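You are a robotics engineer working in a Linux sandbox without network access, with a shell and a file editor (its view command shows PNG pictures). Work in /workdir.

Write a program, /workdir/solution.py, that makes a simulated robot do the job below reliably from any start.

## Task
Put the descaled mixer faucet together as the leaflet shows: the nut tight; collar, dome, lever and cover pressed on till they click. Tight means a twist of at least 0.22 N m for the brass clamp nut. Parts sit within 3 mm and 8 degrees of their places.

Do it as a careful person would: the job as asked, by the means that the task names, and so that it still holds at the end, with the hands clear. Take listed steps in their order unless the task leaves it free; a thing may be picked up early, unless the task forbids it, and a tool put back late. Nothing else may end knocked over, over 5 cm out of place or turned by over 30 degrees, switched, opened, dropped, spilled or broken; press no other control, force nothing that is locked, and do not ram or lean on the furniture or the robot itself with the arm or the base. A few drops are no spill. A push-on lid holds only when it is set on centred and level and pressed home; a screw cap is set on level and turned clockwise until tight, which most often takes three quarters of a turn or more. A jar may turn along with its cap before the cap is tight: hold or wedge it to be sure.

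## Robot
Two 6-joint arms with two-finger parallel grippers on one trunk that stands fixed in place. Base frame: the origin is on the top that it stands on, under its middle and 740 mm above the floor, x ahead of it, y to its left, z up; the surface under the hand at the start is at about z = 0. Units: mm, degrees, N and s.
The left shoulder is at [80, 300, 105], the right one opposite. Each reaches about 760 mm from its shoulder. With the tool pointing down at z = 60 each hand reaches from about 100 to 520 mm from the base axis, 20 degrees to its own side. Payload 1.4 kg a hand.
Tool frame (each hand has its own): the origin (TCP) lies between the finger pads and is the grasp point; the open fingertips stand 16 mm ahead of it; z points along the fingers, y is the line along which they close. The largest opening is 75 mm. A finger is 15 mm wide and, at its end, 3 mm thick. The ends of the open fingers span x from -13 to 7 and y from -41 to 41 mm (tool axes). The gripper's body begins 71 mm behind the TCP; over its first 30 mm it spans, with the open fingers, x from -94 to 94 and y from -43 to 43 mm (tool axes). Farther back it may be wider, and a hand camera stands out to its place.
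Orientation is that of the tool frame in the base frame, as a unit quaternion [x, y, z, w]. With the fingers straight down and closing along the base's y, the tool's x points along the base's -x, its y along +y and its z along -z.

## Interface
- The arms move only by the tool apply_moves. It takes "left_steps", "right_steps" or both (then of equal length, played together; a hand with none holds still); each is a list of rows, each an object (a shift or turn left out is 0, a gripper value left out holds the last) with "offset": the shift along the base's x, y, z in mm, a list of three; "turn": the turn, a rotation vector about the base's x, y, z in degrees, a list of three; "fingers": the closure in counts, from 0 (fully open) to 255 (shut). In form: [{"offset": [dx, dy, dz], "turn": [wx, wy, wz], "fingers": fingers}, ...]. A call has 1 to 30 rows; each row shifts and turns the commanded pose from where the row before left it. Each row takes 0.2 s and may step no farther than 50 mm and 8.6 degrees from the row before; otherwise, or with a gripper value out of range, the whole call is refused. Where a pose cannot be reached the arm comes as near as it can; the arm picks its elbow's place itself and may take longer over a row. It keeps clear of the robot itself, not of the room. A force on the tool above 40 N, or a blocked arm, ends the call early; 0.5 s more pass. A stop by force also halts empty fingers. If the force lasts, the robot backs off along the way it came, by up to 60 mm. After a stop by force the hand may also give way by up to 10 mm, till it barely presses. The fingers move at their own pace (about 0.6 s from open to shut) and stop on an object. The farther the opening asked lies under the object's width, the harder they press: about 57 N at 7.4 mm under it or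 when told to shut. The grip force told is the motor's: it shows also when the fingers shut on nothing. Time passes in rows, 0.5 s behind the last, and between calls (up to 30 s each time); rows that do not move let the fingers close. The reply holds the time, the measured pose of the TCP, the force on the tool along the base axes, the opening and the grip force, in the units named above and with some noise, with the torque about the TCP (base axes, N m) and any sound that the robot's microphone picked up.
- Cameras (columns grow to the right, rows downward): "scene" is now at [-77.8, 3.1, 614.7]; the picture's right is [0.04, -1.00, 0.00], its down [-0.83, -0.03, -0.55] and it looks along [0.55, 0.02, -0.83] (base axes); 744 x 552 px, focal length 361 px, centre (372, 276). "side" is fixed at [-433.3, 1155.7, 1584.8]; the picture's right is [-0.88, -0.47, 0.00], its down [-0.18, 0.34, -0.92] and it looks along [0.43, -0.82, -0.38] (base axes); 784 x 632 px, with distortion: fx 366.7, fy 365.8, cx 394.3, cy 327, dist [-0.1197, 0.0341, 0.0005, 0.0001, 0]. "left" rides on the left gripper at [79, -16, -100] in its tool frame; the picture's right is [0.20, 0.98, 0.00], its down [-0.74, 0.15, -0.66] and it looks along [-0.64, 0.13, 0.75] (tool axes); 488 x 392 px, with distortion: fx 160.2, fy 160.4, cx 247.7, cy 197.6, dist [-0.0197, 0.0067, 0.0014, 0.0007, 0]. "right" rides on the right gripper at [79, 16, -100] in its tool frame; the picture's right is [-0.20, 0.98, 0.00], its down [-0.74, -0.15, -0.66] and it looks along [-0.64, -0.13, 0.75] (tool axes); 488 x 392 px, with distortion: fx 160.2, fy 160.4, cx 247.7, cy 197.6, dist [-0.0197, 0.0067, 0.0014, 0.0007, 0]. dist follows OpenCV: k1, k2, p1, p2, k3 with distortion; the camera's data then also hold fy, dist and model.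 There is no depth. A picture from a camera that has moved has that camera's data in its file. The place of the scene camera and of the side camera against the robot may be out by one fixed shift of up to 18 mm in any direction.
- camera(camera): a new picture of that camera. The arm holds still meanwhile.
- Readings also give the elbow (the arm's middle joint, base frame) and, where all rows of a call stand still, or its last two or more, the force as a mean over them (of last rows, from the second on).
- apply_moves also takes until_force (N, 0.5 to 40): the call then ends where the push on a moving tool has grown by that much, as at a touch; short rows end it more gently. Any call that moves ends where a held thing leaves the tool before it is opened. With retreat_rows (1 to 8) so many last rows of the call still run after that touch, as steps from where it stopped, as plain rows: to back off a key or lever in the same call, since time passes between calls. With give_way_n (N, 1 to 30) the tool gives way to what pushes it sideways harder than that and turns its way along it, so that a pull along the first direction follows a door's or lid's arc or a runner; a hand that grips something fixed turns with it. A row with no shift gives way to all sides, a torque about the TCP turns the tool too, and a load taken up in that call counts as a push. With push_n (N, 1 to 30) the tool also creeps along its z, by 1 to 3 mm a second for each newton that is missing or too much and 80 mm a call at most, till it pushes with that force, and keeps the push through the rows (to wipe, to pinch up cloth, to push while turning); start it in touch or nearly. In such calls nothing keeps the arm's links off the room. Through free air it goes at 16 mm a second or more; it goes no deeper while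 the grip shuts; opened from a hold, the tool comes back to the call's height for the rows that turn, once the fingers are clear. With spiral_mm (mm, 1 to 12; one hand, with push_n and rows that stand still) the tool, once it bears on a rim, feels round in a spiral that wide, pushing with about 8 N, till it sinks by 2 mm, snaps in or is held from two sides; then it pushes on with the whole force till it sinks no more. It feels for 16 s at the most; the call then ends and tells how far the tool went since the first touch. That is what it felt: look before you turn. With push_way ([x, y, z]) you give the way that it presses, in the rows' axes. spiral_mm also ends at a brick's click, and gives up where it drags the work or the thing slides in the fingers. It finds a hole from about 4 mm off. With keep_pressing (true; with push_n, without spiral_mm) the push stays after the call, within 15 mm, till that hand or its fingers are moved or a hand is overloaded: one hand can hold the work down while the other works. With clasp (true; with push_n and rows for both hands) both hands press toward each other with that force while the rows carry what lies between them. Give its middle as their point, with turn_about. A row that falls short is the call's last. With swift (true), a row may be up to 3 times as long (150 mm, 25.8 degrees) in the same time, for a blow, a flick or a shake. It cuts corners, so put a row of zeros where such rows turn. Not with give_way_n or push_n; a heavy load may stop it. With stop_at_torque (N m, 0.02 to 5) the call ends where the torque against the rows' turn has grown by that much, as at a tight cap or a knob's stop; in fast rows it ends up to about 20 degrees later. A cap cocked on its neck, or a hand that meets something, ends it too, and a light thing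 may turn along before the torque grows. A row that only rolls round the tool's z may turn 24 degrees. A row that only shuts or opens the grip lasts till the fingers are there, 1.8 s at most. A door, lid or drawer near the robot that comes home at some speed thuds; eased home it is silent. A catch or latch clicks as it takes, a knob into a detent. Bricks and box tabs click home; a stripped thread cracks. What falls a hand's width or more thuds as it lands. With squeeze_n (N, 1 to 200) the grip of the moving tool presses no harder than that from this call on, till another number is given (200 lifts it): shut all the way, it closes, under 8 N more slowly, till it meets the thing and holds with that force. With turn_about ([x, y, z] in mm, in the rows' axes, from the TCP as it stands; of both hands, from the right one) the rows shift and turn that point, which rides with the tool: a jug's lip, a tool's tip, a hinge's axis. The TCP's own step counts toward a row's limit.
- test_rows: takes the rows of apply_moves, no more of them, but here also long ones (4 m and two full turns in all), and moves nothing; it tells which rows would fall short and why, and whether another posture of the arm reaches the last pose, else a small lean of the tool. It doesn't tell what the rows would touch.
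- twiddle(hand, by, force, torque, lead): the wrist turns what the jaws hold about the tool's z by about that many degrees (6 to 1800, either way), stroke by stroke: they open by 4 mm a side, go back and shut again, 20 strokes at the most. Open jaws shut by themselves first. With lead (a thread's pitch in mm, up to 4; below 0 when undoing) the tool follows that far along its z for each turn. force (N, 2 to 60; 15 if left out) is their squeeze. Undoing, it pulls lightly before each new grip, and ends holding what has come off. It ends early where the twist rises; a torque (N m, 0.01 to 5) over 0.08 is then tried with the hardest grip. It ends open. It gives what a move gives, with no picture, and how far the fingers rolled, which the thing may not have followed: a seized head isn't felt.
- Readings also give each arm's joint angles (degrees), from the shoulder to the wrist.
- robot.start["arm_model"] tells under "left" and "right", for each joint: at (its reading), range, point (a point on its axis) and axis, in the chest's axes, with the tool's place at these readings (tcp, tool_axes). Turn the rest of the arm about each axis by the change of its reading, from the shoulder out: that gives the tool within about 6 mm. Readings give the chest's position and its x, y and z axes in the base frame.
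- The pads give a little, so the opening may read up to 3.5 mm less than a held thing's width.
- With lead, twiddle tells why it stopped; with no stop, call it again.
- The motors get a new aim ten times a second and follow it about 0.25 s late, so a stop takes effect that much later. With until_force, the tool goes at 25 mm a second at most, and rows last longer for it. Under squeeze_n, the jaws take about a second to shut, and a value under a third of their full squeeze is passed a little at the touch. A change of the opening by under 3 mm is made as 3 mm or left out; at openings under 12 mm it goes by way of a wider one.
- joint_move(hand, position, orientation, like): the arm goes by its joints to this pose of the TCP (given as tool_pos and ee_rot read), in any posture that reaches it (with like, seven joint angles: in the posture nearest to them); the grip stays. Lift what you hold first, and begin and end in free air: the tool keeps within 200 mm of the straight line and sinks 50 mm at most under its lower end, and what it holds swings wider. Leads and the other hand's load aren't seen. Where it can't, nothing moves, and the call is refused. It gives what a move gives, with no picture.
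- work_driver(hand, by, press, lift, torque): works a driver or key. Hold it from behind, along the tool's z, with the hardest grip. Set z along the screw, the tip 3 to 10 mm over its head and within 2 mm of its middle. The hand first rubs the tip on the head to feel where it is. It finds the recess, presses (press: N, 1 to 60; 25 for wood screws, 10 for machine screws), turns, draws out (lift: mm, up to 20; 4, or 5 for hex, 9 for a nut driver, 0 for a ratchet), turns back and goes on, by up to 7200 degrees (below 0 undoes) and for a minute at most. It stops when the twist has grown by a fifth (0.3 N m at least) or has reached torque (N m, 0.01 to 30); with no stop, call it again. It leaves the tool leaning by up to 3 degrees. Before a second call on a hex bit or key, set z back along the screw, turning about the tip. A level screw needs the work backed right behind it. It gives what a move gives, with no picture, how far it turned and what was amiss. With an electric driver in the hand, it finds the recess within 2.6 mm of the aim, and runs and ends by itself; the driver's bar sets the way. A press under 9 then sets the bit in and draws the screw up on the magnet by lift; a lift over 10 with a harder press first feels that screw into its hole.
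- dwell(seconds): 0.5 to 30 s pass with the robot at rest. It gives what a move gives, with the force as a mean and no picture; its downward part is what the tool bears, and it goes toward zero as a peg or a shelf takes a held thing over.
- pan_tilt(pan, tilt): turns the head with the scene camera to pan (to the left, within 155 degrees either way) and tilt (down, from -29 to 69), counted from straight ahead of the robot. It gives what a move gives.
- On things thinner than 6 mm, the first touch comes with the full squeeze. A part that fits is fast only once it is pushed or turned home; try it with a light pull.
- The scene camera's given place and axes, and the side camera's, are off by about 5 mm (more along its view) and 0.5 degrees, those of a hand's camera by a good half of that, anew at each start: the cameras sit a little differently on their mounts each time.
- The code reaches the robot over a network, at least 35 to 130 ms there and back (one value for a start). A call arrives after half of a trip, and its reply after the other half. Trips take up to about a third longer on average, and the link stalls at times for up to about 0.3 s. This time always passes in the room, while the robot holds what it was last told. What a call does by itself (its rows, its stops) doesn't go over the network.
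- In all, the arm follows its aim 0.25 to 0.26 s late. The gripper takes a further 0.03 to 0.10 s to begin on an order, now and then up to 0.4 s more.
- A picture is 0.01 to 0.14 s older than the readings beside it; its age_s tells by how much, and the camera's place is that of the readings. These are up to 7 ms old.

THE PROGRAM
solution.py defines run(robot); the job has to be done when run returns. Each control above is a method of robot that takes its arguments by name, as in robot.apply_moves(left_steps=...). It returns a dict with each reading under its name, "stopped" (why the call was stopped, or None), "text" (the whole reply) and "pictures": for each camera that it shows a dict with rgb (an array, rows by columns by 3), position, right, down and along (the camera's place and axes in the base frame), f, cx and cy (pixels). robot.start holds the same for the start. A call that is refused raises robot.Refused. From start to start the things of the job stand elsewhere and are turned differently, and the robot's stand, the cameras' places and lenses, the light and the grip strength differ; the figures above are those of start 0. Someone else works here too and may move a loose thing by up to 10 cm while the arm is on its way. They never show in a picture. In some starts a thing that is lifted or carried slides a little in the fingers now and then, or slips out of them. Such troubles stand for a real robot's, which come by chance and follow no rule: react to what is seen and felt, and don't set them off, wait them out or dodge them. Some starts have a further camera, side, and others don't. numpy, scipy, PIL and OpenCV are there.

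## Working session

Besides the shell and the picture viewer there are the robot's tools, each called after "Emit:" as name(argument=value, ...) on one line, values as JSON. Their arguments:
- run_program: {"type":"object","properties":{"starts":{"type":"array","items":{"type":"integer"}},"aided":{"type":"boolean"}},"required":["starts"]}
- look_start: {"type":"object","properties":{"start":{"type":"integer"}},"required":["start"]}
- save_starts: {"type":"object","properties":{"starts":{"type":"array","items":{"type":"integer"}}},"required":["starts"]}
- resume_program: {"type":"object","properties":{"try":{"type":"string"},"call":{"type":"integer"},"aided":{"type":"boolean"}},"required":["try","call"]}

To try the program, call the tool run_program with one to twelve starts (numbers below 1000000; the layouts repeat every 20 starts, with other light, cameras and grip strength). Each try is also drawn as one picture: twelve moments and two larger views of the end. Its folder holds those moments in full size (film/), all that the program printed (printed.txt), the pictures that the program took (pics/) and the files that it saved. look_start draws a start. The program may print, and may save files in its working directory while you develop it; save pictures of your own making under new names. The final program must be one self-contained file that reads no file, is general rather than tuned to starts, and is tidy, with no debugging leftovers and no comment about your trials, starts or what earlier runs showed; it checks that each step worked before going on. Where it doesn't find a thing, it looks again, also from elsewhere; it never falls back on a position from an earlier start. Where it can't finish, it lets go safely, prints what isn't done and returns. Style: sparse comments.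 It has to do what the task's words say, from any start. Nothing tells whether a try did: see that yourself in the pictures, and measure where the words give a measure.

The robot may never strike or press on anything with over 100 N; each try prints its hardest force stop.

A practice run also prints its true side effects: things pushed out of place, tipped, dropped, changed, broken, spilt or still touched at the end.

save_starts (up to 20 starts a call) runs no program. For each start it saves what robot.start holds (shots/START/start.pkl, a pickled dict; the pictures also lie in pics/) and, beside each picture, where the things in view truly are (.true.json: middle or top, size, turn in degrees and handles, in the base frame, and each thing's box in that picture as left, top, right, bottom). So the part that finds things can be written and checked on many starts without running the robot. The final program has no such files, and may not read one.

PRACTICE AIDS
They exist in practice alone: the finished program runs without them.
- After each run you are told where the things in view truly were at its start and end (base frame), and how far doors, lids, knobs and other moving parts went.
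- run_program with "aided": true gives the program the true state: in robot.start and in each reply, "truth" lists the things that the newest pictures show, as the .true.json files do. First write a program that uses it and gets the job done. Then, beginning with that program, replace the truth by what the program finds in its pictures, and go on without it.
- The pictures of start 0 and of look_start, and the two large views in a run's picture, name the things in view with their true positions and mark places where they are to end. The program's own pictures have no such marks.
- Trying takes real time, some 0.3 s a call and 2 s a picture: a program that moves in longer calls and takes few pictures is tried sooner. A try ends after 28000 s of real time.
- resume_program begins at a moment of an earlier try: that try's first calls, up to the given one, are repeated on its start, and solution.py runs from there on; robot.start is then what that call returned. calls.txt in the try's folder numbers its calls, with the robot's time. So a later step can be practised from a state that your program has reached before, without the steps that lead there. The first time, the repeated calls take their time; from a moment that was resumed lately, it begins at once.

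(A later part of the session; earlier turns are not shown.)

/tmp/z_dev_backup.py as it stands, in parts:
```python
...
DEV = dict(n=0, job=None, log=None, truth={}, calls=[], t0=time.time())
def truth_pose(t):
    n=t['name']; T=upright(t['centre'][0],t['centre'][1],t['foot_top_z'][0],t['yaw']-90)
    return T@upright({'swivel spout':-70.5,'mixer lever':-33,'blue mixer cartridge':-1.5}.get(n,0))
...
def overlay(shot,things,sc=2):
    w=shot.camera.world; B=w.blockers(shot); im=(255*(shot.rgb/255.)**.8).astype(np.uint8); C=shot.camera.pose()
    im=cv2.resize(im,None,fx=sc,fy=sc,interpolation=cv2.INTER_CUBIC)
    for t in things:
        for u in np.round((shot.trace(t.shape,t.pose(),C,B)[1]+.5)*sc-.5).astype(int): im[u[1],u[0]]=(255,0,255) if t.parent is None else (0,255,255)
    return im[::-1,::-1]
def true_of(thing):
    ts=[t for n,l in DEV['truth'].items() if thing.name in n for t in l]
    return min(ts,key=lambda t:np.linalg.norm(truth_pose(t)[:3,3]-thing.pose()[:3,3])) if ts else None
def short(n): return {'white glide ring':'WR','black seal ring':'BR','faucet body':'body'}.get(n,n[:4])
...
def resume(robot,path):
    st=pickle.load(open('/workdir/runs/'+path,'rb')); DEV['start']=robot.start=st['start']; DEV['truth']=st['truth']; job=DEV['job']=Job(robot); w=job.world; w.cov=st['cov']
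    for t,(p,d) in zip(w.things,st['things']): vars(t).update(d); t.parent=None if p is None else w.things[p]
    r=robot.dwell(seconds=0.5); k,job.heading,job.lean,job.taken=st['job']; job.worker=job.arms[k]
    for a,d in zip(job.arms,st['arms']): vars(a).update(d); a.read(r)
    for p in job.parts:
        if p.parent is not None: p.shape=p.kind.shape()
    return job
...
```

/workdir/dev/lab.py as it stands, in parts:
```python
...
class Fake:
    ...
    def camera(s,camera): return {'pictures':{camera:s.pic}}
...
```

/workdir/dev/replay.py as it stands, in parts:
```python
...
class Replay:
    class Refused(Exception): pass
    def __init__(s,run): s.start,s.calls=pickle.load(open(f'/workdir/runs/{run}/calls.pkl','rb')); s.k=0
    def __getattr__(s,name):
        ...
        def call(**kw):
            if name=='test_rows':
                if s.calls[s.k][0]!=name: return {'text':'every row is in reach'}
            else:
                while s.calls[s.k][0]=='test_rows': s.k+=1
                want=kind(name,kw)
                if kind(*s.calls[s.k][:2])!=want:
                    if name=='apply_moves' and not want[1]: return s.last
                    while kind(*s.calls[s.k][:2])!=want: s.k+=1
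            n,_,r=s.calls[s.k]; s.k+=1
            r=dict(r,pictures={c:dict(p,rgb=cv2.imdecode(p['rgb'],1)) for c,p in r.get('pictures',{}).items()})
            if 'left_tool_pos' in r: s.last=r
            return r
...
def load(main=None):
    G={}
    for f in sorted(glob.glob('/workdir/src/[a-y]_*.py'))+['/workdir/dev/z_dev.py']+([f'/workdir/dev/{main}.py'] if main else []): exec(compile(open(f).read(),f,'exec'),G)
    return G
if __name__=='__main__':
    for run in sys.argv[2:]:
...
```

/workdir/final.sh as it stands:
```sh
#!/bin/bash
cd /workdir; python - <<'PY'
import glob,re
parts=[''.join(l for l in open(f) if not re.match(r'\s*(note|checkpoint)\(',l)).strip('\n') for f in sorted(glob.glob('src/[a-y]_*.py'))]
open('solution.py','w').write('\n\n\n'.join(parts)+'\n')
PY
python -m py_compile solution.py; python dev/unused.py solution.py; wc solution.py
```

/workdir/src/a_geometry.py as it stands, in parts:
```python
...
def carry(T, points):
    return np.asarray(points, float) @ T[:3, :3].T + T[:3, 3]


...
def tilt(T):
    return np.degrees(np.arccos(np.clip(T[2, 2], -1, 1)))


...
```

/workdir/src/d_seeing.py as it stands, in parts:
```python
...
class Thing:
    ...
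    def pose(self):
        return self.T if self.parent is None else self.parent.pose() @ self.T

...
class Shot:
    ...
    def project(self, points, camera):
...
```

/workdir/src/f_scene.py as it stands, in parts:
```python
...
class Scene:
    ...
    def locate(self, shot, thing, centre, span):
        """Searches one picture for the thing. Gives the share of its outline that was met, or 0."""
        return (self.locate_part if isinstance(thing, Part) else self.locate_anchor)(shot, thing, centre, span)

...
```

Emit:
run_program(starts=[300,301,302,303,305,306], aided=true)

```text
start 300: the program ran to its end; ended at 372 s after 313 calls; force stops 0; side effects: mixer lever was dropped, not set down; mixer cartridge was dropped, not set down; mixer nut was dropped, not set down; picture: runs/033_start300/film.png
truly, at the start (base frame, mm): faucet body middle [335.0, 11.0, 80.0], turned -115.0 degrees; white glide ring middle [446.0, -201.0, 15.0], turned -92.0 degrees; black seal ring middle [440.0, -341.0, 15.0], turned -92.0 degrees; swivel spout middle [370.0, 345.0, 39.0], turned -90.0 degrees; black seal ring middle [361.0, -197.0, 15.0], turned -92.0 degrees; white glide ring middle [355.0, -337.0, 15.0], turned -92.0 degrees; blue mixer cartridge middle [266.0, -269.0, 41.0], turned -2.0 degrees; chrome collar middle [274.0, -193.0, 10.0], turned -92.0 degrees; brass clamp nut middle [267.0, -343.0, 18.0], turned -92.0 degrees; chrome dome middle [451.0, 210.0, 21.0], turned -90.0 degrees; mixer lever middle [308.0, 255.0, 20.0], turned -90.0 degrees; grey screw cover middle [278.0, 192.0, 10.0], turned -90.0 degrees; orange tray middle [363.0, 280.0, 17.0], turned -90.0 degrees; yellow tray middle [358.0, -267.0, 6.0], turned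 -92.0 degrees; faucet leaflet middle [623.0, 303.0, 133.0], turned -92.0 degrees; address label middle [340.0, 550.0, -225.0], turned -90.0 degrees
truly, at the end (base frame, mm): faucet body middle [335.0, 11.0, 80.0], turned -115.0 degrees; white glide ring middle [447.0, -201.0, 15.0], turned -92.0 degrees; black seal ring middle [441.0, -341.0, 15.0], turned -92.0 degrees; swivel spout middle [364.0, 345.0, 39.0], turned -91.0 degrees; black seal ring middle [341.0, -141.0, 12.0], turned 44.0 degrees; white glide ring middle [345.0, -179.0, 19.0], turned -77.0 degrees; blue mixer cartridge middle [263.0, -269.0, 41.0], turned -154.0 degrees; chrome collar middle [291.0, -127.0, 15.0], turned -89.0 degrees; brass clamp nut middle [285.0, -346.0, 18.0], turned -91.0 degrees; chrome dome middle [450.0, 206.0, 21.0], turned -91.0 degrees; mixer lever middle [294.0, 193.0, 17.0], turned -100.0 degrees; grey screw cover middle [210.0, 190.0, 6.0], turned -75.0 degrees; orange tray middle [363.0, 278.0, 17.0], turned -90.0 degrees; yellow tray middle [359.0, -267.0, 6.0], turned -92.0 degrees; faucet leaflet middle [623.0, 303.0, 133.0], turned -92.0 degrees

start 301: the program ran to its end; ended at 265 s after 241 calls; force stops 0; side effects: mixer spout was dropped, not set down; mixer nut was dropped, not set down; mixer lever was dropped, not set down; picture: runs/033_start301/film.png
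truly, at the start (base frame, mm): faucet body middle [387.0, -27.0, 80.0], turned -80.0 degrees; white glide ring middle [438.0, -251.0, 15.0], turned -84.0 degrees; black seal ring middle [453.0, -390.0, 15.0], turned -84.0 degrees; swivel spout middle [370.0, 295.0, 39.0], turned -90.0 degrees; black seal ring middle [353.0, -261.0, 15.0], turned -84.0 degrees; white glide ring middle [369.0, -400.0, 15.0], turned -84.0 degrees; blue mixer cartridge middle [270.0, -347.0, 41.0], turned 6.0 degrees; chrome collar middle [267.0, -270.0, 10.0], turned -84.0 degrees; brass clamp nut middle [282.0, -419.0, 18.0], turned -84.0 degrees; chrome dome middle [451.0, 160.0, 21.0], turned -90.0 degrees; mixer lever middle [308.0, 205.0, 20.0], turned -90.0 degrees; grey screw cover middle [278.0, 142.0, 10.0], turned -90.0 degrees; yellow tray middle [361.0, -330.0, 6.0], turned -84.0 degrees; orange tray middle [363.0, 230.0, 17.0], turned -90.0 degrees; faucet leaflet middle [620.0, 235.0, 133.0], turned -89.0 degrees; label feeder middle [366.0, 500.0, -262.0], turned -90.0 degrees
truly, at the end (base frame, mm): faucet body middle [387.0, -27.0, 80.0], turned -80.0 degrees; white glide ring middle [438.0, -251.0, 15.0], turned -84.0 degrees; black seal ring middle [453.0, -390.0, 15.0], turned -84.0 degrees; swivel spout middle [366.0, 294.0, 39.0], turned -90.0 degrees; black seal ring middle [355.0, -260.0, 15.0], turned -85.0 degrees; white glide ring middle [369.0, -402.0, 15.0], turned -84.0 degrees; blue mixer cartridge middle [270.0, -347.0, 41.0], turned 6.0 degrees; chrome collar middle [267.0, -270.0, 10.0], turned -84.0 degrees; brass clamp nut middle [280.0, -421.0, 18.0], turned -84.0 degrees; chrome dome middle [451.0, 159.0, 21.0], turned -90.0 degrees;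 mixer lever middle [305.0, 206.0, 20.0], turned -90.0 degrees; grey screw cover middle [291.0, 124.0, 13.0], turned -90.0 degrees; yellow tray middle [361.0, -330.0, 6.0], turned -84.0 degrees; orange tray middle [363.0, 230.0, 17.0], turned -90.0 degrees; faucet leaflet middle [620.0, 235.0, 133.0], turned -89.0 degrees

start 302: the program ran to its end; ended at 291 s after 252 calls; force stops 1, the hardest at 40 N; side effects: none; picture: runs/033_start302/film.png
truly, at the start (base frame, mm): faucet body middle [400.0, -20.0, 80.0], turned -78.0 degrees; white glide ring middle [478.0, -253.0, 15.0], turned -96.0 degrees; black seal ring middle [464.0, -392.0, 15.0], turned -96.0 degrees; swivel spout middle [370.0, 295.0, 39.0], turned -90.0 degrees; black seal ring middle [393.0, -244.0, 15.0], turned -96.0 degrees; white glide ring middle [379.0, -384.0, 15.0], turned -96.0 degrees; blue mixer cartridge middle [294.0, -311.0, 41.0], turned -6.0 degrees; chrome collar middle [307.0, -236.0, 10.0], turned -96.0 degrees; brass clamp nut middle [291.0, -385.0, 18.0], turned -96.0 degrees; chrome dome middle [451.0, 160.0, 21.0], turned -90.0 degrees; mixer lever middle [308.0, 205.0, 20.0], turned -90.0 degrees; yellow tray middle [386.0, -314.0, 6.0], turned -96.0 degrees; orange tray middle [363.0, 230.0, 17.0], turned -90.0 degrees; faucet leaflet middle [630.0, 236.0, 133.0], turned -89.0 degrees; label feeder middle [366.0, 500.0, -262.0], turned -90.0 degrees
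truly, at the end (base frame, mm): faucet body middle [400.0, -20.0, 80.0], turned -78.0 degrees; white glide ring middle [478.0, -253.0, 15.0], turned -96.0 degrees; black seal ring middle [465.0, -392.0, 15.0], turned -96.0 degrees; swivel spout middle [362.0, 162.0, 24.0], turned 173.0 degrees; black seal ring middle [402.0, -186.0, 11.0], turned 106.0 degrees; white glide ring middle [389.0, -263.0, 13.0], turned -78.0 degrees; blue mixer cartridge middle [295.0, -311.0, 41.0], turned -6.0 degrees; chrome collar middle [305.0, -236.0, 10.0], turned -96.0 degrees; brass clamp nut middle [305.0, -359.0, 18.0], turned -91.0 degrees; chrome dome middle [470.0, 182.0, 21.0], turned -100.0 degrees; mixer lever middle [310.0, 210.0, 20.0], turned -101.0 degrees; grey screw cover middle [292.0, 130.0, 10.0], turned -92.0 degrees; orange tray middle [365.0, 228.0, 17.0], turned -90.0 degrees; yellow tray middle [387.0, -314.0, 6.0], turned -96.0 degrees; faucet leaflet middle [630.0, 236.0, 133.0], turned -89.0 degrees

start 303: the program ran to its end; ended at 338 s after 278 calls; force stops 1, the hardest at 47 N; side effects: mixer spout was dropped, not set down; mixer lever was dropped, not set down; mixer nut was dropped, not set down; mixer cartridge was dropped, not set down; picture: runs/033_start303/film.png
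truly, at the start (base frame, mm): faucet body middle [302.0, -145.0, 80.0], turned -95.0 degrees; white glide ring middle [400.0, -333.0, 15.0], turned -79.0 degrees; black seal ring middle [428.0, -470.0, 15.0], turned -79.0 degrees; swivel spout middle [320.0, 195.0, 39.0], turned -90.0 degrees; black seal ring middle [317.0, -350.0, 15.0], turned -79.0 degrees; white glide ring middle [344.0, -487.0, 15.0], turned -79.0 degrees; blue mixer cartridge middle [242.0, -443.0, 41.0], turned 11.0 degrees; chrome collar middle [231.0, -367.0, 10.0], turned -79.0 degrees; brass clamp nut middle [260.0, -515.0, 18.0], turned -79.0 degrees; chrome dome middle [401.0, 60.0, 21.0], turned -90.0 degrees; mixer lever middle [258.0, 105.0, 20.0], turned -90.0 degrees; grey screw cover middle [228.0, 42.0, 10.0], turned -90.0 degrees; yellow tray middle [330.0, -419.0, 6.0], turned -79.0 degrees; orange tray middle [313.0, 130.0, 17.0], turned -90.0 degrees; faucet leaflet middle [565.0, 114.0, 133.0], turned -90.0 degrees; label feeder middle [316.0, 400.0, -262.0], turned -90.0 degrees
truly, at the end (base frame, mm): faucet body middle [302.0, -145.0, 80.0], turned -95.0 degrees; white glide ring middle [383.0, -273.0, 11.0], turned 108.0 degrees; black seal ring middle [428.0, -470.0, 15.0], turned -79.0 degrees; swivel spout middle [316.0, 193.0, 39.0], turned -89.0 degrees; black seal ring middle [312.0, -322.0, 15.0], turned -71.0 degrees; white glide ring middle [344.0, -487.0, 15.0], turned -79.0 degrees; blue mixer cartridge middle [238.0, -435.0, 41.0], turned -164.0 degrees; chrome collar middle [230.0, -367.0, 10.0], turned -78.0 degrees; brass clamp nut middle [259.0, -515.0, 18.0], turned -79.0 degrees; chrome dome middle [366.0, -21.0, 23.0], turned -97.0 degrees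; mixer lever middle [249.0, 25.0, 20.0], turned -84.0 degrees; grey screw cover middle [231.0, 39.0, 10.0], turned -90.0 degrees; orange tray middle [315.0, 127.0, 17.0], turned -90.0 degrees; yellow tray middle [331.0, -419.0, 6.0], turned -79.0 degrees; faucet leaflet middle [565.0, 114.0, 133.0], turned -90.0 degrees

start 305: the program ran to its end; ended at 267 s after 319 calls; force stops 0; side effects: none; picture: runs/033_start305/film.png
truly, at the start (base frame, mm): faucet body middle [301.0, 66.0, 80.0], turned -102.0 degrees; white glide ring middle [364.0, -155.0, 15.0], turned -90.0 degrees; black seal ring middle [363.0, -295.0, 15.0], turned -90.0 degrees; swivel spout middle [272.0, 393.0, 39.0], turned -90.0 degrees; black seal ring middle [279.0, -155.0, 15.0], turned -90.0 degrees; white glide ring middle [278.0, -295.0, 15.0], turned -90.0 degrees; blue mixer cartridge middle [187.0, -231.0, 41.0], turned 0.0 degrees; chrome collar middle [192.0, -155.0, 10.0], turned -90.0 degrees; brass clamp nut middle [190.0, -305.0, 18.0], turned -90.0 degrees; chrome dome middle [352.0, 258.0, 21.0], turned -90.0 degrees; mixer lever middle [209.0, 303.0, 20.0], turned -90.0 degrees; grey screw cover middle [179.0, 240.0, 10.0], turned -90.0 degrees; faucet leaflet middle [531.0, 362.0, 133.0], turned -90.0 degrees; yellow tray middle [279.0, -225.0, 6.0], turned -90.0 degrees; orange tray middle [264.0, 328.0, 17.0], turned -90.0 degrees
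truly, at the end (base frame, mm): faucet body middle [347.0, 26.0, 80.0], turned -101.0 degrees; white glide ring middle [365.0, -154.0, 15.0], turned -90.0 degrees; black seal ring middle [363.0, -295.0, 15.0], turned -90.0 degrees; swivel spout middle [289.0, 360.0, 24.0], turned 93.0 degrees; black seal ring middle [291.0, -102.0, 13.0], turned 58.0 degrees; white glide ring middle [278.0, -295.0, 15.0], turned -90.0 degrees; blue mixer cartridge middle [187.0, -231.0, 41.0], turned 26.0 degrees; chrome collar middle [191.0, -154.0, 10.0], turned -90.0 degrees; brass clamp nut middle [190.0, -305.0, 18.0], turned -90.0 degrees; chrome dome middle [350.0, 248.0, 21.0], turned -80.0 degrees; mixer lever middle [249.0, 137.0, 16.0], turned -80.0 degrees; grey screw cover middle [178.0, 242.0, 10.0], turned -91.0 degrees; yellow tray middle [279.0, -225.0, 6.0], turned -90.0 degrees; orange tray middle [264.0, 328.0, 17.0], turned -90.0 degrees; faucet leaflet middle [531.0, 362.0, 133.0], turned -90.0 degrees

start 306: the program ran to its end; ended at 321 s after 318 calls; force stops 0; side effects: mixer nut was dropped, not set down; mixer cartridge was dropped, not set down; mixer lever was dropped, not set down; mixer spout was dropped, not set down; picture: runs/033_start306/film.png
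truly, at the start (base frame, mm): faucet body middle [318.0, 37.0, 80.0], turned -95.0 degrees; white glide ring middle [389.0, -142.0, 15.0], turned -88.0 degrees; black seal ring middle [395.0, -282.0, 15.0], turned -88.0 degrees; swivel spout middle [320.0, 395.0, 39.0], turned -90.0 degrees; black seal ring middle [305.0, -145.0, 15.0], turned -88.0 degrees; white glide ring middle [310.0, -285.0, 15.0], turned -88.0 degrees; blue mixer cartridge middle [215.0, -225.0, 41.0], turned 2.0 degrees; chrome collar middle [218.0, -148.0, 10.0], turned -88.0 degrees; brass clamp nut middle [222.0, -298.0, 18.0], turned -88.0 degrees; chrome dome middle [401.0, 260.0, 21.0], turned -90.0 degrees; mixer lever middle [258.0, 305.0, 20.0], turned -90.0 degrees; orange tray middle [313.0, 330.0, 17.0], turned -90.0 degrees; yellow tray middle [307.0, -215.0, 6.0], turned -88.0 degrees; faucet leaflet middle [586.0, 373.0, 133.0], turned -90.0 degrees
truly, at the end (base frame, mm): faucet body middle [318.0, 37.0, 80.0], turned -95.0 degrees; white glide ring middle [389.0, -142.0, 15.0], turned -88.0 degrees; black seal ring middle [392.0, -283.0, 15.0], turned -89.0 degrees; swivel spout middle [319.0, 398.0, 39.0], turned -94.0 degrees; black seal ring middle [305.0, -145.0, 15.0], turned -88.0 degrees; white glide ring middle [313.0, -285.0, 15.0], turned -88.0 degrees; blue mixer cartridge middle [207.0, -224.0, 41.0], turned -123.0 degrees; chrome collar middle [218.0, -146.0, 10.0], turned -88.0 degrees; brass clamp nut middle [224.0, -295.0, 18.0], turned -88.0 degrees; chrome dome middle [401.0, 268.0, 21.0], turned -80.0 degrees; mixer lever middle [254.0, 305.0, 20.0], turned -89.0 degrees; grey screw cover middle [234.0, 239.0, 10.0], turned -90.0 degrees; orange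 tray middle [313.0, 330.0, 17.0], turned -90.0 degrees; yellow tray middle [307.0, -215.0, 6.0], turned -88.0 degrees; faucet leaflet middle [586.0, 373.0, 133.0], turned -90.0 degrees
```

```bash
cd /workdir; grep -h -E "DROP|SETBACK" runs/033_*/log.txt | sed 's/ call.*//' | sort -k2,2 -s | cut -c1-100
```

```text
DROP BR from [ 341. -117.  175.] moved [ -2. -28.] z 14.0 tilt 154
DROP BR from [ 365. -263.  142.] moved [-10.   3.] z 15.0 tilt 0
DROP BR from [ 402. -132.  174.] moved [  0. -54.] z 11.0 tilt 160
DROP BR from [ 321. -316.  175.] moved [-9. -6.] z 15.0 tilt 0
DROP BR from [307. -90. 175.] moved [-16. -12.] z 14.0 tilt 155
DROP BR from [ 404. -278.  126.] moved [-12.  -5.] z 15.0 tilt 0
DROP WR from [ 338. -183.  176.] moved [5. 3.] z 15.0 tilt 19
DROP WR from [ 377. -404.  126.] moved [-8.  2.] z 15.0 tilt 0
DROP WR from [ 400. -254.  177.] moved [-11.  -8.] z 13.0 tilt 15
DROP WR from [ 357. -232.  175.] moved [ 26. -41.] z 11.0 tilt 162
DROP WR from [ 360. -170.  154.] moved [ 5. 16.] z 15.0 tilt 0
DROP WR from [ 325. -279.  123.] moved [-12.  -6.] z 15.0 tilt 0
DROP cart from [ 256. -272.  147.] moved [7. 4.] z 41.0 tilt 0
DROP cart from [ 251. -430.  132.] moved [-13.  -5.] z 41.0 tilt 0
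DROP cart from [ 220. -221.  170.] moved [-13.  -3.] z 41.0 tilt 0
DROP coll from [ 283. -136.  175.] moved [8. 9.] z 15.0 tilt 20
DROP coll from [ 317. -232.  156.] moved [-13.  -4.] z 10.0 tilt 0
DROP coll from [ 241. -363.  164.] moved [-11.  -4.] z 10.0 tilt 0
DROP coll from [ 186. -164.  146.] moved [ 5. 10.] z 10.0 tilt 0
DROP coll from [ 227. -144.  176.] moved [-9. -2.] z 10.0 tilt 0
DROP cove from [282. 191. 114.] moved [-72.  -1.] z 6.0 tilt 0
DROP cove from [307. 121. 232.] moved [-16.   3.] z 13.0 tilt 24
DROP cove from [295. 133. 135.] moved [-3. -3.] z 10.0 tilt 0
DROP cove from [197. 237. 109.] moved [-19.   5.] z 10.0 tilt 0
DROP cove from [235. 243. 127.] moved [-1. -4.] z 10.0 tilt 0
DROP dome from [451. 202. 149.] moved [-1.  6.] z 21.0 tilt 0
DROP dome from [462. 158. 210.] moved [-11.   1.] z 21.0 tilt 0
DROP dome from [369.   0. 212.] moved [ -4. -20.] z 23.0 tilt 13
DROP dome from [368. 231. 209.] moved [-18.  17.] z 21.0 tilt 0
DROP dome from [404. 263. 149.] moved [-3.  5.] z 21.0 tilt 0
DROP leve from [346. 191. 213.] moved [-36.   8.] z 20.0 tilt 0
DROP leve from [351. 203. 189.] moved [-46.   3.] z 20.0 tilt 0
DROP leve from [292.  32. 212.] moved [-57.  10.] z 20.0 tilt 0
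DROP leve from [295. 189. 217.] moved [-46. -52.] z 16.0 tilt 0
DROP leve from [290. 309. 124.] moved [-36.  -4.] z 20.0 tilt 0
DROP nut from [ 276. -347.  153.] moved [9. 1.] z 18.0 tilt 0
DROP nut from [ 288. -423.  171.] moved [-8.  2.] z 18.0 tilt 0
DROP nut from [ 320. -355.  208.] moved [-15.  -4.] z 18.0 tilt 0
DROP nut from [ 274. -507.  205.] moved [-15.  -8.] z 18.0 tilt 0
DROP nut from [ 235. -292.  127.] moved [-11.  -3.] z 18.0 tilt 0
DROP spou from [438. 340. 120.] moved [-74.   6.] z 39.0 tilt 0
DROP spou from [448. 290. 169.] moved [-82.   4.] z 39.0 tilt 0
DROP spou from [416. 115. 177.] moved [-59.  50.] z 24.0 tilt 90
DROP spou from [380. 208. 125.] moved [-66. -12.] z 39.0 tilt 0
DROP spou from [359. 277. 173.] moved [-70.  83.] z 24.0 tilt 171
DROP spou from [385. 399. 171.] moved [-66.  -0.] z 39.0 tilt 0
SETBACK the collar is not where it was
SETBACK the cartridge is not where it was
SETBACK the right hand finds no free way
SETBACK the dome is not where it was
SETBACK the left hand met something
SETBACK the grip missed the cover
SETBACK the grip missed the cartridge
SETBACK the grip missed the nut
```

```bash
cd /workdir; cat > dev/t30.py <<'EOF'
"""t30.py RUN...: finds dropped parts in the recorded views of main8; also looks for each part that is not there."""
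import sys,glob,pickle,time,re; sys.path.insert(0,'/workdir/dev')
import replay; G=replay.load(); globals().update(G)
DEV['log']=open('/dev/null','w')
def states(run):
    st,calls=pickle.load(open(f'/workdir/runs/{run}/calls.pkl','rb'))
    for f in sorted(glob.glob(f'/workdir/runs/{run}/ck_d*.pkl'),key=lambda f:int(f.split('_d')[-1][:-4])):
        n=int(f.split('_d')[-1][:-4]); last=next(c[2] for c in calls[n-1::-1] if 'left_tool_pos' in c[2])
        class R:
            def dwell(s,**k): return last
        job=resume(R(),f[len('/workdir/runs/'):]); ck=pickle.load(open(f,'rb'))
        for t,(p,d) in zip(job.world.things,ck['things']): vars(t).update(d)
        name,kw,r=calls[n-1]; pic=dict(r['pictures'][kw['camera']]); pic['rgb']=cv2.imdecode(pic['rgb'],1)
        arm=next(a for a in job.arms if a.side==kw['camera'])
        yield n,job,Shot(pic,arm.camera),[p for p in job.parts if p.astray][-1],r.get('truth') or []
if __name__=='__main__':
  for run in sys.argv[1:]:
    ims=[]
    for n,job,shot,part,truth in states(run):
        last=part.pose()[:2,3]; ts=[t for t in truth if part.name in t['name']]; t=min(ts,key=lambda t:np.linalg.norm(t['centre'][:2]-last)) if ts else None
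        tr=job.trays[part.kind.tray]; tt=true_of(tr); off=(tr.pose()-truth_pose(tt))[:2,3] if tt else 0
        t0=time.time(); met=job.locate(shot,part,last,150); dt=time.time()-t0
        s=f"{run[-3:]} {n} {short(part.name)} met {met:.2f} {dt:.0f}s"
        if t:
            c=carry(part.pose(),[0,0,part.kind.top/2]); s+=f" true z{t['centre'][2]:.0f} t{min(t['tilt'],180-t['tilt']) if 'ring' in part.name else t['tilt']}"
            if met: s+=f" | z{c[2]:.1f} t{tilt(part.pose()):.0f}"+(f" dxy{c[:2]-t['centre'][:2]-off}" if not part.kind.prop else '')
        im=overlay(shot,[part] if met else []); u=shot.project(np.array(t['centre'] if t else [*last,0.]),shot.camera.pose()); u=np.clip((np.array([488,392])-u)*2,90,[886,694]).astype(int)
        im=np.ascontiguousarray(im[u[1]-90:u[1]+90,u[0]-90:u[0]+90,::-1]); cv2.putText(im,f"{run[-3:]} {n}",(3,14),0,.5,(0,0,255),1); ims.append(im)
        print(s,flush=True)
    ims+=[0*ims[0]]*(-len(ims)%8); cv2.imwrite(f'/tmp/d{run[-3:]}.png',np.vstack([np.hstack(ims[k:k+8]) for k in range(0,len(ims),8)]))
EOF
export OMP_NUM_THREADS=1; (python dev/t30.py 033_start30{0,1,2} > /tmp/o1 2>&1 & python dev/t30.py 033_start30{3,5,6} > /tmp/o2 2>&1; wait); cat /tmp/o1 /tmp/o2 | paste - - | cut -c1-170
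```

```text
300 57 BR met 0.00 1s true z14 t26	300 61 BR met 0.00 1s true z14 t26
300 84 spou met 0.54 2s true z39 t0 | z23.9 t0	300 88 spou met 0.57 2s true z39 t0 | z23.8 t0
300 115 WR met 0.60 1s true z15 t19 | z6.5 t0 dxy[ 2.9 -0.1]	300 119 WR met 0.61 1s true z15 t19 | z14.6 t0 dxy[-1.6 -2.6]
300 146 coll met 0.00 1s true z15 t20	300 150 coll met 0.48 1s true z15 t20 | z10.0 t0 dxy[ 58.3 -48.9]
300 193 cart met 0.69 1s true z41 t0 | z29.1 t0 dxy[1.7 0.1]	300 194 cart met 0.71 1s true z41 t0 | z29.1 t0 dxy[1.4 0.2]
300 223 nut met 0.80 1s true z18 t0 | z18.0 t0 dxy[-0.8  2.4]	300 227 nut met 0.75 1s true z18 t0 | z18.0 t0 dxy[0.  2.3]
300 254 dome met 0.51 1s true z21 t0 | z21.0 t0 dxy[-21.1  -0.2]	300 258 dome met 0.43 1s true z21 t0 | z21.0 t0 dxy[1.2 1.5]
300 280 leve met 0.51 1s true z20 t0 | z17.1 t0	300 284 leve met 0.58 1s true z20 t0 | z17.1 t0
300 310 cove met 0.91 0s true z6 t0 | z4.9 t0 dxy[0.6 1.8]	300 311 cove met 0.91 0s true z6 t0 | z4.9 t0 dxy[0.4 1.9]
301 56 BR met 0.89 1s true z15 t0 | z14.5 t0 dxy[ 0.6 -0.3]	301 60 BR met 0.80 1s true z15 t0 | z6.5 t0 dxy[4.2 3.9]
301 84 spou met 0.56 2s true z39 t0 | z23.9 t0	301 88 spou met 0.59 2s true z39 t0 | z23.8 t0
301 110 WR met 0.89 1s true z15 t0 | z14.5 t0 dxy[0.5 1. ]	301 114 WR met 0.89 1s true z15 t0 | z14.5 t0 dxy[0.5 0.8]
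301 154 nut met 0.76 0s true z18 t0 | z18.0 t0 dxy[0.  0.6]	301 155 nut met 0.76 0s true z18 t0 | z18.0 t0 dxy[0.  0.6]
301 181 dome met 0.54 1s true z21 t0 | z21.0 t0 dxy[1.1 0.1]	301 185 dome met 0.48 1s true z21 t0 | z21.0 t0 dxy[1.7 1.2]
301 207 leve met 0.58 1s true z20 t0 | z17.1 t0	301 211 leve met 0.57 1s true z20 t0 | z17.0 t0
301 235 cove met 0.74 0s true z13 t24 | z8.9 t0 dxy[ 3.2 -1.9]	301 239 cove met 0.86 0s true z13 t24 | z8.9 t0 dxy[2.7 1.3]
302 61 BR met 0.00 1s true z11 t20	302 65 BR met 0.00 1s true z11 t20
302 92 spou met 0.00 1s true z24 t90	302 96 spou met 0.00 2s true z24 t90
302 122 WR met 0.00 1s true z13 t15	302 126 WR met 0.00 1s true z13 t15
302 152 coll met 0.63 1s true z10 t0 | z10.0 t0 dxy[-1.  -1.8]	302 153 coll met 0.64 1s true z10 t0 | z10.0 t0 dxy[-1.1 -2.3]
302 192 nut met 0.71 1s true z18 t0 | z18.0 t0 dxy[ 2.6 -2.4]	302 193 nut met 0.70 1s true z18 t0 | z18.0 t0 dxy[ 2.6 -2.4]
302 246 cove met 0.88 0s true z10 t0 | z8.9 t0 dxy[ 5.1 -1.7]	302 250 cove met 0.85 0s true z10 t0 | z8.9 t0 dxy[ 4.8 -0.4]
303 54 BR met 0.89 1s true z15 t0 | z14.5 t0 dxy[-3.  -1.1]	303 55 BR met 0.89 1s true z15 t0 | z14.5 t0 dxy[-3.  -1.1]
303 79 spou met 0.63 2s true z39 t0 | z23.8 t0	303 83 spou met 0.62 2s true z39 t0 | z23.9 t0
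303 106 WR met 0.00 1s true z11 t18	303 110 WR met 0.00 1s true z11 t18
303 133 coll met 0.66 1s true z10 t0 | z10.0 t0 dxy[-0.7 -2.9]	303 134 coll met 0.66 1s true z10 t0 | z10.0 t0 dxy[-0.7 -2.8]
303 175 cart met 0.67 1s true z41 t0 | z29.1 t0 dxy[ 3. -4.]	303 176 cart met 0.66 1s true z41 t0 | z29.1 t0 dxy[ 2.5 -3.6]
303 198 nut met 0.75 1s true z18 t0 | z18.0 t0 dxy[ 3.6 -1. ]	303 199 nut met 0.75 1s true z18 t0 | z18.0 t0 dxy[ 3.6 -1. ]
303 224 dome met 0.39 1s true z23 t13 | z69.2 t0 dxy[  11.1 -117.2]	303 228 dome met 0.00 1s true z23 t13
303 253 leve met 0.67 2s true z20 t0 | z17.1 t0	303 257 leve met 0.64 2s true z20 t0 | z17.1 t0
305 58 BR met 0.00 1s true z14 t25	305 62 BR met 0.00 1s true z14 t25
305 84 spou met 0.49 2s true z24 t171 | z23.8 t0	305 85 spou met 0.46 2s true z24 t171 | z23.8 t0
305 109 WR met 0.89 1s true z15 t0 | z14.5 t0 dxy[ 4.3 -4.4]	305 113 WR met 0.90 1s true z15 t0 | z14.5 t0 dxy[ 4.3 -5.5]
305 139 coll met 0.66 1s true z10 t0 | z10.0 t0 dxy[3.4 2.6]	305 140 coll met 0.67 1s true z10 t0 | z10.0 t0 dxy[3.4 2.7]
305 221 dome met 0.55 1s true z21 t0 | z21.0 t0 dxy[-33.6  -2. ]	305 222 dome met 0.56 1s true z21 t0 | z21.0 t0 dxy[-33.6  -2. ]
305 254 leve met 0.00 1s true z16 t0	305 255 leve met 0.52 1s true z16 t0 | z13.0 t0
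305 316 cove met 0.89 0s true z10 t0 | z8.9 t0 dxy[-2.1  5.4]	305 317 cove met 0.91 0s true z10 t0 | z8.9 t0 dxy[-2.2  5.4]
306 56 BR met 0.93 1s true z15 t0 | z14.5 t0 dxy[0.7 2.1]	306 60 BR met 0.75 1s true z15 t0 | z14.5 t0 dxy[0.9 1.4]
306 87 spou met 0.53 1s true z39 t0 | z23.8 t0	306 91 spou met 0.54 1s true z39 t0 | z23.8 t0
306 117 WR met 0.87 1s true z15 t0 | z14.5 t0 dxy[2.8 0.5]	306 118 WR met 0.87 1s true z15 t0 | z14.5 t0 dxy[2.6 0.6]
306 141 coll met 0.66 1s true z10 t0 | z10.0 t0 dxy[-0.9 -2.9]	306 142 coll met 0.65 1s true z10 t0 | z10.0 t0 dxy[-1.  -2.8]
306 200 cart met 0.54 1s true z41 t0 | z29.1 t0 dxy[ 3.  -2.9]	306 201 cart met 0.54 1s true z41 t0 | z29.1 t0 dxy[ 2.8 -3.1]
306 228 nut met 0.69 1s true z18 t0 | z18.0 t0 dxy[ 2.1 -1.5]	306 229 nut met 0.70 1s true z18 t0 | z18.0 t0 dxy[ 2.1 -1.4]
306 251 dome met 0.58 1s true z21 t0 | z21.0 t0 dxy[1.5 2.8]	306 255 dome met 0.49 1s true z21 t0 | z21.0 t0 dxy[0.9 3.8]
306 283 leve met 0.53 1s true z20 t0 | z17.1 t0	306 284 leve met 0.53 1s true z20 t0 | z17.1 t0
306 315 cove met 0.90 0s true z10 t0 | z8.9 t0 dxy[ 2.3 -0.8]	306 316 cove met 0.90 0s true z10 t0 | z8.9 t0 dxy[ 2.2 -1. ]
```

```bash
cd /workdir && wc -l src/* && cat build.sh final.sh
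```

```text
   97 src/a_geometry.py
  152 src/b_shapes.py
  114 src/c_parts.py
  254 src/d_seeing.py
  258 src/e_arm.py
  228 src/f_scene.py
  573 src/g_job.py
 1676 total
#!/bin/bash
cd /workdir; cat src/[a-y]_*.py dev/z_dev.py dev/${1:-main1}.py > solution.py; python -m py_compile solution.py
#!/bin/bash
cd /workdir; python - <<'PY'
import glob,re
parts=[''.join(l for l in open(f) if not re.match(r'\s*(note|checkpoint)\(',l)).strip('\n') for f in sorted(glob.glob('src/[a-y]_*.py'))]
open('solution.py','w').write('\n\n\n'.join(parts)+'\n')
PY
python -m py_compile solution.py; python dev/unused.py solution.py; wc solution.py
```

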